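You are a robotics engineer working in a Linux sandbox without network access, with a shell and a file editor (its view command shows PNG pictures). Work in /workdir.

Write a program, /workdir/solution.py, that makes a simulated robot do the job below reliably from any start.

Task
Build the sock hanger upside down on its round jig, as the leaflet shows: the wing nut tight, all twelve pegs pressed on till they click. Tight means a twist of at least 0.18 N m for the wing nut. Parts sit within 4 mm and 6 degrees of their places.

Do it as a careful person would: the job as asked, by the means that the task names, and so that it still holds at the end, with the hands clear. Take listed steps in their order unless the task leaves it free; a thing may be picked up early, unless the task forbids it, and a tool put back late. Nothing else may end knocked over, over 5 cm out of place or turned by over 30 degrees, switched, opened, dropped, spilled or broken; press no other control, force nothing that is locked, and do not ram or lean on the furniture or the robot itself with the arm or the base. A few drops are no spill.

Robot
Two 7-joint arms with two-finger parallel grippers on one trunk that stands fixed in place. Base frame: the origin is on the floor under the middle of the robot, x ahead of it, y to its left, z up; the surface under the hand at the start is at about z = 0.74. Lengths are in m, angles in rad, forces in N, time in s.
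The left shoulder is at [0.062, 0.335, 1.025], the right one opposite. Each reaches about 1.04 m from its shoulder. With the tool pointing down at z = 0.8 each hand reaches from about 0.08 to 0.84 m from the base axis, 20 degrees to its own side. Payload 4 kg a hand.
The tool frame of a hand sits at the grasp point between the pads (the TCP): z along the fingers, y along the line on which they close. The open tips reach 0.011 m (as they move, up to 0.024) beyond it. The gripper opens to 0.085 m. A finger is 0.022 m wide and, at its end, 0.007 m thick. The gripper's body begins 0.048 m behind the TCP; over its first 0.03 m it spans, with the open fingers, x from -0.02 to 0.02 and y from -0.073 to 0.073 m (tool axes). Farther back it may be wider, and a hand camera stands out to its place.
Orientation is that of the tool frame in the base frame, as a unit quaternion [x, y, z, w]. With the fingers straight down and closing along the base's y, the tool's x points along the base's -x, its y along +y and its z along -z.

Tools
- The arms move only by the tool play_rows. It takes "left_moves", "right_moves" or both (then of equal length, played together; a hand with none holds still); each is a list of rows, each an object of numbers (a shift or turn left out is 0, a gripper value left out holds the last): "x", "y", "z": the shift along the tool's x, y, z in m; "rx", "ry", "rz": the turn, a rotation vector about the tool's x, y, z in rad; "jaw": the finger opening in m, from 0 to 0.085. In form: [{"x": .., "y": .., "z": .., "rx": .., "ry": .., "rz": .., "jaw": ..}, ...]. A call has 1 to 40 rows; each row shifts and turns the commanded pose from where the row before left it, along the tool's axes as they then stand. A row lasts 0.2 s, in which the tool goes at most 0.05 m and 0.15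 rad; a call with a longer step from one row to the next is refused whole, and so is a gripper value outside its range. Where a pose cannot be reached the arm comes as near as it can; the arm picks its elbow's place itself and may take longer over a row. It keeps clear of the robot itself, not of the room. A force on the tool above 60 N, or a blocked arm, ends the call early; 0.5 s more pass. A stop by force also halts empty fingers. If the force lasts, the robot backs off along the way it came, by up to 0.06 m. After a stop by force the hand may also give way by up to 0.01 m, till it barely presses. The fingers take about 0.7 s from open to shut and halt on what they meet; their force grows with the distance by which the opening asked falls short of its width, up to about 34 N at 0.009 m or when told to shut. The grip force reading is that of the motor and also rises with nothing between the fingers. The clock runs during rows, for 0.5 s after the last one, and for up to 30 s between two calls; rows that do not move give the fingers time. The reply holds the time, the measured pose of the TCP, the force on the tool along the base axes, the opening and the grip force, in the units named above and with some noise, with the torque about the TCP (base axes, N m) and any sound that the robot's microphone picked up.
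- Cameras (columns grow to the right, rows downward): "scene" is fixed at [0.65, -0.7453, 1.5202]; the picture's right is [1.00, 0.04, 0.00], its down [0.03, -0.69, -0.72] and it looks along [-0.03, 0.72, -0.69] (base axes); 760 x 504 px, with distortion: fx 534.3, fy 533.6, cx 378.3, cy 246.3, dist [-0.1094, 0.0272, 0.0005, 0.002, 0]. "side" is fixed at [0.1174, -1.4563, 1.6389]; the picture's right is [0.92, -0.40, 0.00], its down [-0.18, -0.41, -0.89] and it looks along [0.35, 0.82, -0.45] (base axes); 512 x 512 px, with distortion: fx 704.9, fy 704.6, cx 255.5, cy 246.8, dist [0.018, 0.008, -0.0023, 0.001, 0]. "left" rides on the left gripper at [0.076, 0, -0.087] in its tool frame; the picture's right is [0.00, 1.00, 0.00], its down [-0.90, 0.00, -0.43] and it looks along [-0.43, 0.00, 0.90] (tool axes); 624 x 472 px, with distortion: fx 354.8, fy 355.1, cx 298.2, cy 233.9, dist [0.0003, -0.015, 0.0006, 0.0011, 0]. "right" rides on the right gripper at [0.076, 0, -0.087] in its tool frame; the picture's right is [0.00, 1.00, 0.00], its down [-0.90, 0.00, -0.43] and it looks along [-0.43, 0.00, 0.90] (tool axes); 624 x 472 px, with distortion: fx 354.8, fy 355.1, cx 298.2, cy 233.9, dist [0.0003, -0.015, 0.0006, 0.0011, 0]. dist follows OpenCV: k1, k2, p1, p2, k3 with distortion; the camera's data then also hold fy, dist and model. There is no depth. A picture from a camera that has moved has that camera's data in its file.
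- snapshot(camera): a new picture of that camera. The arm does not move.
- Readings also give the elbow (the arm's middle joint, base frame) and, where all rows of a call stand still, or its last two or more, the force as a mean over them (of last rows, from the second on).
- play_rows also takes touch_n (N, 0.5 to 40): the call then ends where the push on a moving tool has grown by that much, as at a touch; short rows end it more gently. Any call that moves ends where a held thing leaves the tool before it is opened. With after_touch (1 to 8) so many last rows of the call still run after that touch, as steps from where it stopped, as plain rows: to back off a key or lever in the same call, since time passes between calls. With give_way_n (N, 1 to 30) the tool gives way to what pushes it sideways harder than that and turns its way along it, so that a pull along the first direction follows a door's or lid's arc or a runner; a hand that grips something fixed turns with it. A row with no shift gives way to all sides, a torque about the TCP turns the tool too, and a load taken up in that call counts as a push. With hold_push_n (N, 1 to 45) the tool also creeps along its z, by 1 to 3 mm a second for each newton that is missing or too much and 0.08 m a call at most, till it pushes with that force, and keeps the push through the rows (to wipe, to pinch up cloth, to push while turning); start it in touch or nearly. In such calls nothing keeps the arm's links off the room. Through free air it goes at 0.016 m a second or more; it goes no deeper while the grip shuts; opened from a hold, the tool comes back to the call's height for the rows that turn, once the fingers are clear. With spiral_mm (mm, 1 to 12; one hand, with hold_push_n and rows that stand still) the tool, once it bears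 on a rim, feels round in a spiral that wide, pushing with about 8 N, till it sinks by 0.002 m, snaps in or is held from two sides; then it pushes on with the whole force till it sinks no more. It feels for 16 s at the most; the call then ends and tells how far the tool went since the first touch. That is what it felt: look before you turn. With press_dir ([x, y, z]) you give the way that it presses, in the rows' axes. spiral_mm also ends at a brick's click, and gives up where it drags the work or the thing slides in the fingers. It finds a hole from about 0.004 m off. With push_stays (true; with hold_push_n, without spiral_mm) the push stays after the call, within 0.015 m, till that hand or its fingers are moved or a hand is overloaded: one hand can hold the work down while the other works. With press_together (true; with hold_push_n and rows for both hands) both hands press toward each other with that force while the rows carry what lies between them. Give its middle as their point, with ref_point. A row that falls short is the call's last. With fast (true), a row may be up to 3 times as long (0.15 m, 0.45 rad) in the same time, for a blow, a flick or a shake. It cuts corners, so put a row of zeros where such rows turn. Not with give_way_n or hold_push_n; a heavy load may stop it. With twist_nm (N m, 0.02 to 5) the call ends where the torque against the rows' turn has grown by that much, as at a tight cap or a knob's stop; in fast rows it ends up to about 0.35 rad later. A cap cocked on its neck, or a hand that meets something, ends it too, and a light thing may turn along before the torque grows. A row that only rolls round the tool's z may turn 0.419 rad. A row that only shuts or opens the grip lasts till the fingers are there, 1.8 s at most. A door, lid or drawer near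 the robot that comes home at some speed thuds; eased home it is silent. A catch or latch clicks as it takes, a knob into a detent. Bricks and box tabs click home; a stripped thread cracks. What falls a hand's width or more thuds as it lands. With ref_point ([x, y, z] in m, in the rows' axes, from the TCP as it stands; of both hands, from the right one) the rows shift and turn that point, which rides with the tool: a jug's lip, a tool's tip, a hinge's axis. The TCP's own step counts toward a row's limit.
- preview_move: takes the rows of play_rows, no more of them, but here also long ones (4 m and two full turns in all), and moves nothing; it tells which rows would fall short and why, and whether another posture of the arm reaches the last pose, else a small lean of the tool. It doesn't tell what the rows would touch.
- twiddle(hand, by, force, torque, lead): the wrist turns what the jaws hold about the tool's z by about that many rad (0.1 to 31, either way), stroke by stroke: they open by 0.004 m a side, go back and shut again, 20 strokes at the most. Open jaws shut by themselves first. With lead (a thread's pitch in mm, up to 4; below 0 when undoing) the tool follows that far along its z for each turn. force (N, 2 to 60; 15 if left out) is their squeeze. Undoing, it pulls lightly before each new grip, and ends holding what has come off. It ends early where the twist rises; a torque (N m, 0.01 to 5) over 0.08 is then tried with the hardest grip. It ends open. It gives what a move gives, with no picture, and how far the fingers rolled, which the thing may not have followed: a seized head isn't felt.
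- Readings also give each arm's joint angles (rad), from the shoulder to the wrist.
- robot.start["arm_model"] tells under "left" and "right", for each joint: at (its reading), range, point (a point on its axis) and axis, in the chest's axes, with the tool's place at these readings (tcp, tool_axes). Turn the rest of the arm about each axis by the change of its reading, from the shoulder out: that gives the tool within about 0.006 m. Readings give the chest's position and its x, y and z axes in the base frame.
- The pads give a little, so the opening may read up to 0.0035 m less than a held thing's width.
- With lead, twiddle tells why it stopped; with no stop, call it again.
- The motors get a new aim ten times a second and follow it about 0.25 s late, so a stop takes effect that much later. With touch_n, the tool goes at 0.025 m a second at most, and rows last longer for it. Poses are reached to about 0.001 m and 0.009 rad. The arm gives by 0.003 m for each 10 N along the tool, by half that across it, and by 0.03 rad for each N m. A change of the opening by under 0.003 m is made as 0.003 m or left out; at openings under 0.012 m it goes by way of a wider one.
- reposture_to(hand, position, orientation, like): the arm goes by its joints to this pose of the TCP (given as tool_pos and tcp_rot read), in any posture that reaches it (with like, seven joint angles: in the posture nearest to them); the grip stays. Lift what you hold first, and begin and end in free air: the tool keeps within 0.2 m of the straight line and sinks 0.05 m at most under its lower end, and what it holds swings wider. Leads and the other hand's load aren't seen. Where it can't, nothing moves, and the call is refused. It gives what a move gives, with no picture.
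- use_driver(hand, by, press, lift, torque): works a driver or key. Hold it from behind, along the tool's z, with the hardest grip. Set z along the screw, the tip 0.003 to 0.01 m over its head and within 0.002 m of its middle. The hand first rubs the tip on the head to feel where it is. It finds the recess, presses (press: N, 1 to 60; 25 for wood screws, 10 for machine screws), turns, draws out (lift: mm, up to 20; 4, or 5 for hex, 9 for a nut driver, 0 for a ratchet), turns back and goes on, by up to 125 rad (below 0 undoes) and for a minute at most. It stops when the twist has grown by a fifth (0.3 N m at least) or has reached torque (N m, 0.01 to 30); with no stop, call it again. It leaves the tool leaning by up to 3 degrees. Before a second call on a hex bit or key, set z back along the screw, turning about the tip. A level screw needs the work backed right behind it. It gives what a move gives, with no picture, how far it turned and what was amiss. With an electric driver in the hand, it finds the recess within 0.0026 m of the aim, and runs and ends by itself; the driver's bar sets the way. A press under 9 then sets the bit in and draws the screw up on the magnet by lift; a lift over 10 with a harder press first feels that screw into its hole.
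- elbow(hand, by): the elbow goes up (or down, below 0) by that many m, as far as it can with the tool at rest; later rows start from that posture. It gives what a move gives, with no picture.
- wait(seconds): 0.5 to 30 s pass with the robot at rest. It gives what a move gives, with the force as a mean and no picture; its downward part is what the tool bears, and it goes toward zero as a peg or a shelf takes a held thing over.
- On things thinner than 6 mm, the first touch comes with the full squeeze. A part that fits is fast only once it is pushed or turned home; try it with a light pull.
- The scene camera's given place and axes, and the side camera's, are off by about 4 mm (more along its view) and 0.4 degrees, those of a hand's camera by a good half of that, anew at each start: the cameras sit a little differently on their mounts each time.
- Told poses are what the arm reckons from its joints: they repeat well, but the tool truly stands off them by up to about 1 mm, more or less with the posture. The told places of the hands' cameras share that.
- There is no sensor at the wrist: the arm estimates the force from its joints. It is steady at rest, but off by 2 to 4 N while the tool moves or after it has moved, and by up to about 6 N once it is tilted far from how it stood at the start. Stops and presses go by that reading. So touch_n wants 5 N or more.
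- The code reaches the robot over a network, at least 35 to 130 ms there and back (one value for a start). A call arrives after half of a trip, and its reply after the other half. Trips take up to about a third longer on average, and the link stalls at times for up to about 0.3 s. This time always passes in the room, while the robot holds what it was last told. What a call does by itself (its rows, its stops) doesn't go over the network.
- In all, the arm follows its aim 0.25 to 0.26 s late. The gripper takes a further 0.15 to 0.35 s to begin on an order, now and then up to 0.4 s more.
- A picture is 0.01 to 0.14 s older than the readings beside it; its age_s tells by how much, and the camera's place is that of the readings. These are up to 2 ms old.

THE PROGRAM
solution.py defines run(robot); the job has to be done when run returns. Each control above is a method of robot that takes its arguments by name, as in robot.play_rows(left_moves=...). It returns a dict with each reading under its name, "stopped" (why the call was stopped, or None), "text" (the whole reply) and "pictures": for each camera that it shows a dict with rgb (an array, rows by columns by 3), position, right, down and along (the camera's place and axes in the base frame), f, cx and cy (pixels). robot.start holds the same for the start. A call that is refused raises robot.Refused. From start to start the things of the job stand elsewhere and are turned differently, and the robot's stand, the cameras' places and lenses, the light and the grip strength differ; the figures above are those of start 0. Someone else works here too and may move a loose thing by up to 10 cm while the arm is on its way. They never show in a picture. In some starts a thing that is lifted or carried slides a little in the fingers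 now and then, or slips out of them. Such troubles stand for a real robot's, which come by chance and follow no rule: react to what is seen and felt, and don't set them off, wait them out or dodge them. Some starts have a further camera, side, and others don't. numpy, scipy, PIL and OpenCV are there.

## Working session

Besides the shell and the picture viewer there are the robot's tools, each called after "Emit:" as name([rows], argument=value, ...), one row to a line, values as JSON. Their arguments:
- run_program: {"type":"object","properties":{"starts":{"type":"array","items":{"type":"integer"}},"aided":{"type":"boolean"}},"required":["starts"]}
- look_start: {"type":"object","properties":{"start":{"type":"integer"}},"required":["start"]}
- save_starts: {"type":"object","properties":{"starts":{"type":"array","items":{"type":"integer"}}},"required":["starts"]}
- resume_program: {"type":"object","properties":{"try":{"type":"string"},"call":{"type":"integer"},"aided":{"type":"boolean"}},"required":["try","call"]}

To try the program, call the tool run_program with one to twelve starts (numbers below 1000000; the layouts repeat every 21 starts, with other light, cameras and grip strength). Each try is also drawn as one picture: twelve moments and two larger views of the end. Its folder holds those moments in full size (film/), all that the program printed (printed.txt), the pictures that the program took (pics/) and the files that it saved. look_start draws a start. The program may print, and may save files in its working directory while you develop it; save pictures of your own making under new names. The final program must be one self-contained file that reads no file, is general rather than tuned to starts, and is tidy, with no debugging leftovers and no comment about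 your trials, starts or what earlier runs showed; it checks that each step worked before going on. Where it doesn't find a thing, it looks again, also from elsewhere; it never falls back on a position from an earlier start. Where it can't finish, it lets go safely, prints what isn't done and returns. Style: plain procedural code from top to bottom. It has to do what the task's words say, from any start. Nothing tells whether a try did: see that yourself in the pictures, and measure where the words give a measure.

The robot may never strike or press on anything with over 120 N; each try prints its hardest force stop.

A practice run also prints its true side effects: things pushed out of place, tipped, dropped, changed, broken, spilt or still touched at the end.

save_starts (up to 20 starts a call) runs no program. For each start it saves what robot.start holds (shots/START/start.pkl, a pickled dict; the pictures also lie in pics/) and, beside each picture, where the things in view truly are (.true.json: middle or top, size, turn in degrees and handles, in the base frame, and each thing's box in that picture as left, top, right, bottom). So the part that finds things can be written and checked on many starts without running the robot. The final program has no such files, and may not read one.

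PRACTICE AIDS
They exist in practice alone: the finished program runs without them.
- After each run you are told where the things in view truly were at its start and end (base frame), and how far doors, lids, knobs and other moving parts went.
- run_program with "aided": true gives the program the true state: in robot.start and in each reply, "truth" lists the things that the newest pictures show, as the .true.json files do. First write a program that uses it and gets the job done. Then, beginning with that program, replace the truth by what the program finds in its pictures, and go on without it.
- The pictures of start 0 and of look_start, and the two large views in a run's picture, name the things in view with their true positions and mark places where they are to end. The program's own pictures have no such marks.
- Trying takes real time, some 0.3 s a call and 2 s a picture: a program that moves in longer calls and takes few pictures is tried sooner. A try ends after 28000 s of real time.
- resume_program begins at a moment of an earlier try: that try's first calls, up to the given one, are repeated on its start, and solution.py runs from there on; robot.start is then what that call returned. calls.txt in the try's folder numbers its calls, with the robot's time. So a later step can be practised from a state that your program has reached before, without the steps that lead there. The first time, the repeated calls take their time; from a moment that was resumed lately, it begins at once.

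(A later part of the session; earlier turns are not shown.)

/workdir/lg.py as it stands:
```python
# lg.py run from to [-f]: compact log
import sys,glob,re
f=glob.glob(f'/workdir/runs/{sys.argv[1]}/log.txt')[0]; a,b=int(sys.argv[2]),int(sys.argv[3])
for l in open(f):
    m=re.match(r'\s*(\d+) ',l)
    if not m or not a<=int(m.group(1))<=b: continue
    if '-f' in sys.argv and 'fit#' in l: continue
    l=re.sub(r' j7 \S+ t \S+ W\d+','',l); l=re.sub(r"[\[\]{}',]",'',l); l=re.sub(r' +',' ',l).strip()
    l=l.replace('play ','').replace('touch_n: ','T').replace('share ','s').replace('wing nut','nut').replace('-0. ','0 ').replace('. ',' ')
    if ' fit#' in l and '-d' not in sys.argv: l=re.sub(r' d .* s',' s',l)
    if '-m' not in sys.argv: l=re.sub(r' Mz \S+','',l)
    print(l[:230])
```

```bash
cd /workdir && python lg.py 038_start93 95 175 | cut -c1-330 | grep -v "hub v"
```

```text
95 l 3 735.8 28.9 878.6 30.1 15.3 -0.3 F -1.4 -3.1 -2.3 w 32.0 q-0.1/0.3/1.4 E0.40/0.16/1.20
95 > is_in_place left arm
96 fit#25 v32 arm 703.2 10.3 822.8 30.1 0.4 0 s0.88
96 in place True
96 > fetch left
96 > pick_up left arm
97 l 32 811 192.5 820.5 -136.6 -29.9 -0.2 F -1.9 -1.4 -3.4 w 18.0 q0.5/0.0/1.0 E0.40/0.14/1.18
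98 fit#26 v33 arm 831.6 151.3 740.6 88.4 -0.1 0 s0.99
99 l 3 815.9 197.2 808.5 -136.7 -29.8 -0.1 F -3.3 -0.5 -2.5 w 18.0 q0.5/0.0/1.0 E0.41/0.15/1.17
100 l 3 826.9 208.4 780.7 -136.4 -30.3 0.1 F -0.3 -2.2 -3.7 w 18.0 q0.5/0.0/1.0 E0.42/0.15/1.15 T14
101 l 3 828.3 210 778.7 -136.5 -29.9 -0.1 F -1.3 -2.8 -0.9 w 18.0 q0.5/0.0/1.0 E0.42/0.15/1.15
102 l 1 828.2 209.3 778.4 -136.5 -30 0 F 0.0 -3.5 0.5 w 5.1 q0.5/0.0/1.0 E0.42/0.15/1.15
103 l 5 828.4 210.9 795.4 -136.9 -29.9 0 F -1.7 -0.7 -3.4 w 5.1 q0.5/0.0/1.0 E0.42/0.16/1.16
103 > put_down left arm
104 l 7 719.2 317.4 812.7 -136.5 -29.9 -0.2 F -0.8 -1.0 -3.1 w 5.1 q0.5/0.1/0.6 E0.36/0.18/1.27
105 l 3 720.2 318.7 794 -136.1 -30 0.6 F -1.5 -1.6 -1.4 w 5.1 q0.5/0.0/0.5 E0.37/0.17/1.26
106 l 3 720.9 317.4 778.5 -136.5 -30 -0.1 F -0.4 -0.8 1.0 w 5.1 q0.5/0.0/0.5 E0.38/0.17/1.25 T14
106 > let_go left
107 l 1 720.1 318.1 778.4 -136.4 -30 -0.1 F -1.1 -1.0 2.1 w 17.7 q0.5/0.0/0.5 E0.38/0.17/1.25
108 l 3 710.1 307.3 803.1 -136.5 -30 -0.1 F -2.0 -2.5 -2.8 w 18.0 q0.5/0.0/0.5 E0.36/0.17/1.27
108 > pick_up left arm
109 l 27 723.1 292.7 816 88.2 15 0.1 F 0.1 -1.6 -3.9 w 32.0 q-0.1/0.4/1.3 E0.43/0.29/1.22
110 fit#27 v34 arm 718.9 259.4 740.5 88.9 0 0 s0.00
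110 > note_loss arm
110 > hunt left arm
111 l 25 717.4 220.4 879.1 -140.8 -21.8 -25 F -1.5 -2.2 -3.9 w 85.3 q0.3/0.2/1.7 E0.42/0.16/1.15
113 l 9 704.2 302.2 908.6 -140.8 -5.2 -0.2 F 0.3 -3.0 -1.8 w 85.3 q0.1/-0.0/1.2 E0.38/0.30/1.30
115 l 9 625.8 332.1 879.2 -140.9 -21.7 25.2 F -2.0 0.1 -0.6 w 85.3 q-0.3/-0.2/0.1 E0.27/0.40/1.38
116 scan v35 arm True missing 0 W389
117 l 13 735.6 308.1 879.1 -133.4 -22.4 -25 F 1.2 -2.7 0.0 w 85.3 q0.4/0.1/1.8 E0.45/0.21/1.13
119 l 9 720.9 386 908.3 -133.6 -4.9 -0.3 F -1.0 -2.6 -3.4 w 85.3 q0.2/-0.1/1.3 E0.40/0.33/1.28
121 l 9 639.7 404.5 878.2 -133.7 -22 25 F -2.0 -2.1 -0.9 w 85.3 q-0.2/-0.5/0.2 E0.27/0.41/1.38
122 scan v38 arm True missing 0 W507
122 loose (a 916 219 741 109 0.97) (a 739 406 740 89 0.78)
122 > pick_up left arm
123 l 27 738.2 377.7 816.6 89.1 14.6 0 F -2.5 -2.3 -2.9 w 31.6 q-0.2/0.4/1.3 E0.44/0.34/1.21
124 fit#28 v41 arm 737.6 345.4 740.5 88.8 0.1 0 s0.84
125 l 3 737.9 380.8 801.8 89 15.1 0 F -0.6 -3.7 -0.7 w 31.6 q-0.1/0.4/1.3 E0.44/0.34/1.20
126 l 3 738.9 390.3 772 88.5 15.1 0 F -0.2 -3.0 -1.9 w 31.6 q-0.1/0.4/1.2 E0.45/0.34/1.19 T14
127 l 3 738.8 390.9 768.4 89.1 14.6 0 F -0.1 -2.3 -2.5 w 31.6 q-0.1/0.4/1.2 E0.45/0.35/1.19
128 l 1 738.8 390.9 768.3 89 14.5 -0.1 F -0.1 -2.4 -2.6 w 12.9 q-0.1/0.4/1.2 E0.45/0.35/1.19
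129 l 5 738.6 391.1 786.7 88.5 15.1 0 F -2.2 -3.2 -3.6 w 12.9 q-0.1/0.4/1.2 E0.44/0.34/1.20
129 > line_up left arm
130 l 30 738.2 391.5 824.6 -89.3 15.1 -0.1 F -0.1 -0.9 -1.4 w 12.9 q0.1/-0.4/1.4 E0.44/0.40/1.19
131 l 16 685.9 -66.7 892.8 -89.5 15.1 -0.1 F -2.0 -2.6 -1.7 w 12.9 q0.2/-0.4/1.5 E0.40/0.15/1.19
132 fit#29 v42 arm held 685.7 -19.5 864.7 -89.6 -0.3 0 s0.94
133 l 5 685.8 -68.5 865.8 -89.4 14.6 -0.1 F -2.7 -2.0 -0.7 w 12.9 q0.2/-0.4/1.4 E0.40/0.15/1.19
134 fit#30 v43 arm held 685.3 -21 838.4 -89.6 0.3 -0.2 s0.99
134 lined True 0.2 15.4 0.3
135 l 3 685 -67.9 850.6 -90.1 14.9 0.4 F -2.2 -2.1 0.5 w 12.9 q0.2/-0.4/1.3 E0.40/0.15/1.19 T14
136 fit#31 v44 arm held 685.1 -20.5 822.9 -90 0.2 0.3 s0.80
136 > let_go left
137 l 1 684.7 -68 849.3 -90.1 14.9 0.3 F -1.7 -1.9 -1.7 w 32.0 q0.2/-0.4/1.3 E0.40/0.15/1.19
138 l 3 685.6 -60.7 879.1 -90.1 14.9 0.4 F -1.4 -2.2 -2.6 w 32.0 q0.2/-0.4/1.4 E0.40/0.15/1.20
138 > is_in_place left arm
139 fit#32 v45 arm 685.3 -20.1 823 -90 0.6 0 s0.99
139 in place True
139 > fetch left
139 > pick_up left arm
140 l 31 870.8 291.9 784.3 124.5 -59.9 0.3 F -3.7 -0.7 1.1 w 28.9 q-0.9/-0.2/0.8 E0.43/0.54/1.05
141 fit#33 v46 arm 935 160.1 740.3 109 -0.2 0 s0.76
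142 l 3 880.3 279.9 779.2 124.5 -59.9 0.2 F -2.3 -0.4 -1.6 w 28.9 q-0.9/-0.2/0.8 E0.43/0.52/1.04
143 l 3 895.6 257.8 764.1 123.9 -59.9 0.2 F -1.9 -0.4 -0.6 w 28.9 q-0.9/-0.2/0.9 E0.45/0.49/1.02 T14
144 l 3 897.6 255.4 760.9 123.8 -60 -0.3 F -2.8 0.1 1.8 w 28.9 q-0.9/-0.2/0.9 E0.45/0.49/1.02
145 l 1 897.7 255.5 762.7 123.7 -60.1 -0.4 F -1.9 -0.8 3.4 w 12.9 q-0.9/-0.2/0.9 E0.45/0.49/1.02
146 l 5 897.3 255.5 779.1 124.1 -59.4 -0.1 F -2.6 0.2 -1.3 w 12.9 q-0.9/-0.2/0.9 E0.45/0.49/1.03
146 > put_down left arm
147 l 9 707 357.6 796 124 -60.3 -0.2 F -2.7 1.0 0.0 w 12.9 q-1.0/-0.2/0.6 E0.30/0.67/1.11
148 l 3 707.8 356.7 775.4 124.2 -60.3 -0.2 F -2.2 -0.4 -0.9 w 12.9 q-1.0/-0.2/0.5 E0.30/0.67/1.09
149 l 3 708 358 762.4 124.7 -60.1 0.5 F -1.9 -1.1 5.2 w 12.9 q-1.0/-0.2/0.6 E0.30/0.67/1.08 T14
149 > let_go left
150 l 1 708 358.1 762.4 124.9 -60.1 0.6 F -1.4 0.1 0.0 w 29.6 q-1.0/-0.2/0.6 E0.30/0.67/1.08
151 l 3 699.5 374.7 769.9 124.6 -60 0.3 F -2.6 0.2 -1.5 w 29.9 q-1.0/-0.2/0.6 E0.29/0.68/1.09 stopped in row 3 (left hand): the arm was blocked (upper arm on something outside); the commanded pose is now the measured one the left 
151 > pick_up left arm
152 elbo l 0 699.5 374.3 769.6 124.7 -60 0.3 F -3.0 0.1 -0.3 w 29.9 q-0.2/-1.2/0.9 E0.37/0.56/1.18 hand: left by: 0.2 left hand out of reach approached as far as the arm can: row 1 the left upper arm leant on something up to 6 N s
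153 l 16 727.7 312.7 817.5 109.3 -4.8 0 F -0.5 -2.5 -1.9 w 32.6 q0.3/-0.4/1.2 E0.43/0.30/1.23 stops so far: 1
154 fit#34 v47 arm 752.3 264.6 740.5 114.6 0 0 s0.09
154 > note_loss arm
154 > hunt left arm
155 l 14 626.7 310.4 878.8 139.2 -22.1 -24.8 F 0.2 -1.8 -1.6 w 85.3 q0.4/-0.5/0.1 E0.27/0.25/1.38 stops so far: 1
157 l 9 704.3 336.4 908.2 139.3 -5 -0.5 F -0.9 -1.5 -2.4 w 85.3 q0.2/-0.2/1.2 E0.38/0.32/1.30 stops so far: 1
159 l 9 720.1 419.1 878.3 139.3 -21.9 25.4 F -2.3 -3.4 -3.3 w 85.3 q-0.1/-0.5/1.7 E0.43/0.48/1.15 stops so far: 1
160 scan v48 arm True missing 0 W643
160 loose (a 732 324 740 124 0.77)
160 > pick_up left arm
161 l 10 736.7 316.6 816.8 124.2 -5.2 0 F -1.8 -0.9 -4.2 w 32.0 q0.1/-0.2/1.2 E0.43/0.33/1.23 stops so far: 1
162 fit#35 v51 arm 766.6 273.2 740.4 124.1 0.1 0 s0.74
163 l 3 737.8 315.6 802.4 124.2 -5.2 0 F 0.5 -1.6 -3.6 w 32.0 q0.1/-0.2/1.2 E0.43/0.33/1.23 stops so far: 1
164 l 3 737.9 313.8 771.5 124.2 -4.8 -0.2 F -1.3 -2.1 -2.0 w 32.0 q0.1/-0.2/1.1 E0.44/0.32/1.21 T14 stops so far: 1
165 l 3 740.2 313.1 767.7 123.7 -5.2 0 F -0.4 -2.0 -3.0 w 32.0 q0.1/-0.2/1.1 E0.44/0.32/1.21 stops so far: 1
166 l 1 740.2 313.1 767.8 123.7 -5.2 0 F -0.4 -2.0 -2.8 w 13.3 q0.1/-0.2/1.1 E0.44/0.32/1.21 stops so far: 1
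167 l 5 739.1 313.2 785.1 124.3 -5.2 0 F -0.3 -0.3 -3.7 w 13.3 q0.1/-0.2/1.1 E0.43/0.32/1.22 stops so far: 1
167 > line_up left arm
168 l 7 739 313.7 802.6 149.8 -4.6 -0.1 F -0.4 0.3 -2.3 w 13.3 q0.2/-0.3/1.1 E0.43/0.30/1.23 stops so far: 1
169 l 13 625.6 33.8 894.6 149.8 -5 0.2 F -1.3 -2.0 -2.8 w 12.9 q0.3/-0.2/1.2 E0.33/0.16/1.30 stops so far: 1
170 fit#36 v52 arm held 668 10.5 867.9 150.1 0.4 0.2 s0.80
171 l 5 625.1 34.4 864.6 149.9 -4.8 -0.2 F -2.4 -3.2 -3.6 w 12.9 q0.2/-0.2/1.1 E0.33/0.15/1.29 stops so far: 1
172 fit#37 v53 arm held 667.4 11 837.7 150 0.1 -0.2 s0.93
172 lined True 0.5 14.7 0.6
173 l 3 625.7 33.3 850 150.4 -4.8 0.2 F -0.8 -1.9 0.6 w 12.9 q0.3/-0.2/1.1 E0.34/0.15/1.29 T14 stops so far: 1
174 fit#38 v54 arm held 667.6 10.3 823.1 150.4 0.1 0.2 s0.99
174 > let_go left
175 l 1 625.5 33.2 848.8 150.4 -4.8 0.2 F -1.3 -2.3 -1.2 w 32.0 q0.3/-0.2/1.1 E0.34/0.15/1.29 stops so far: 1
```

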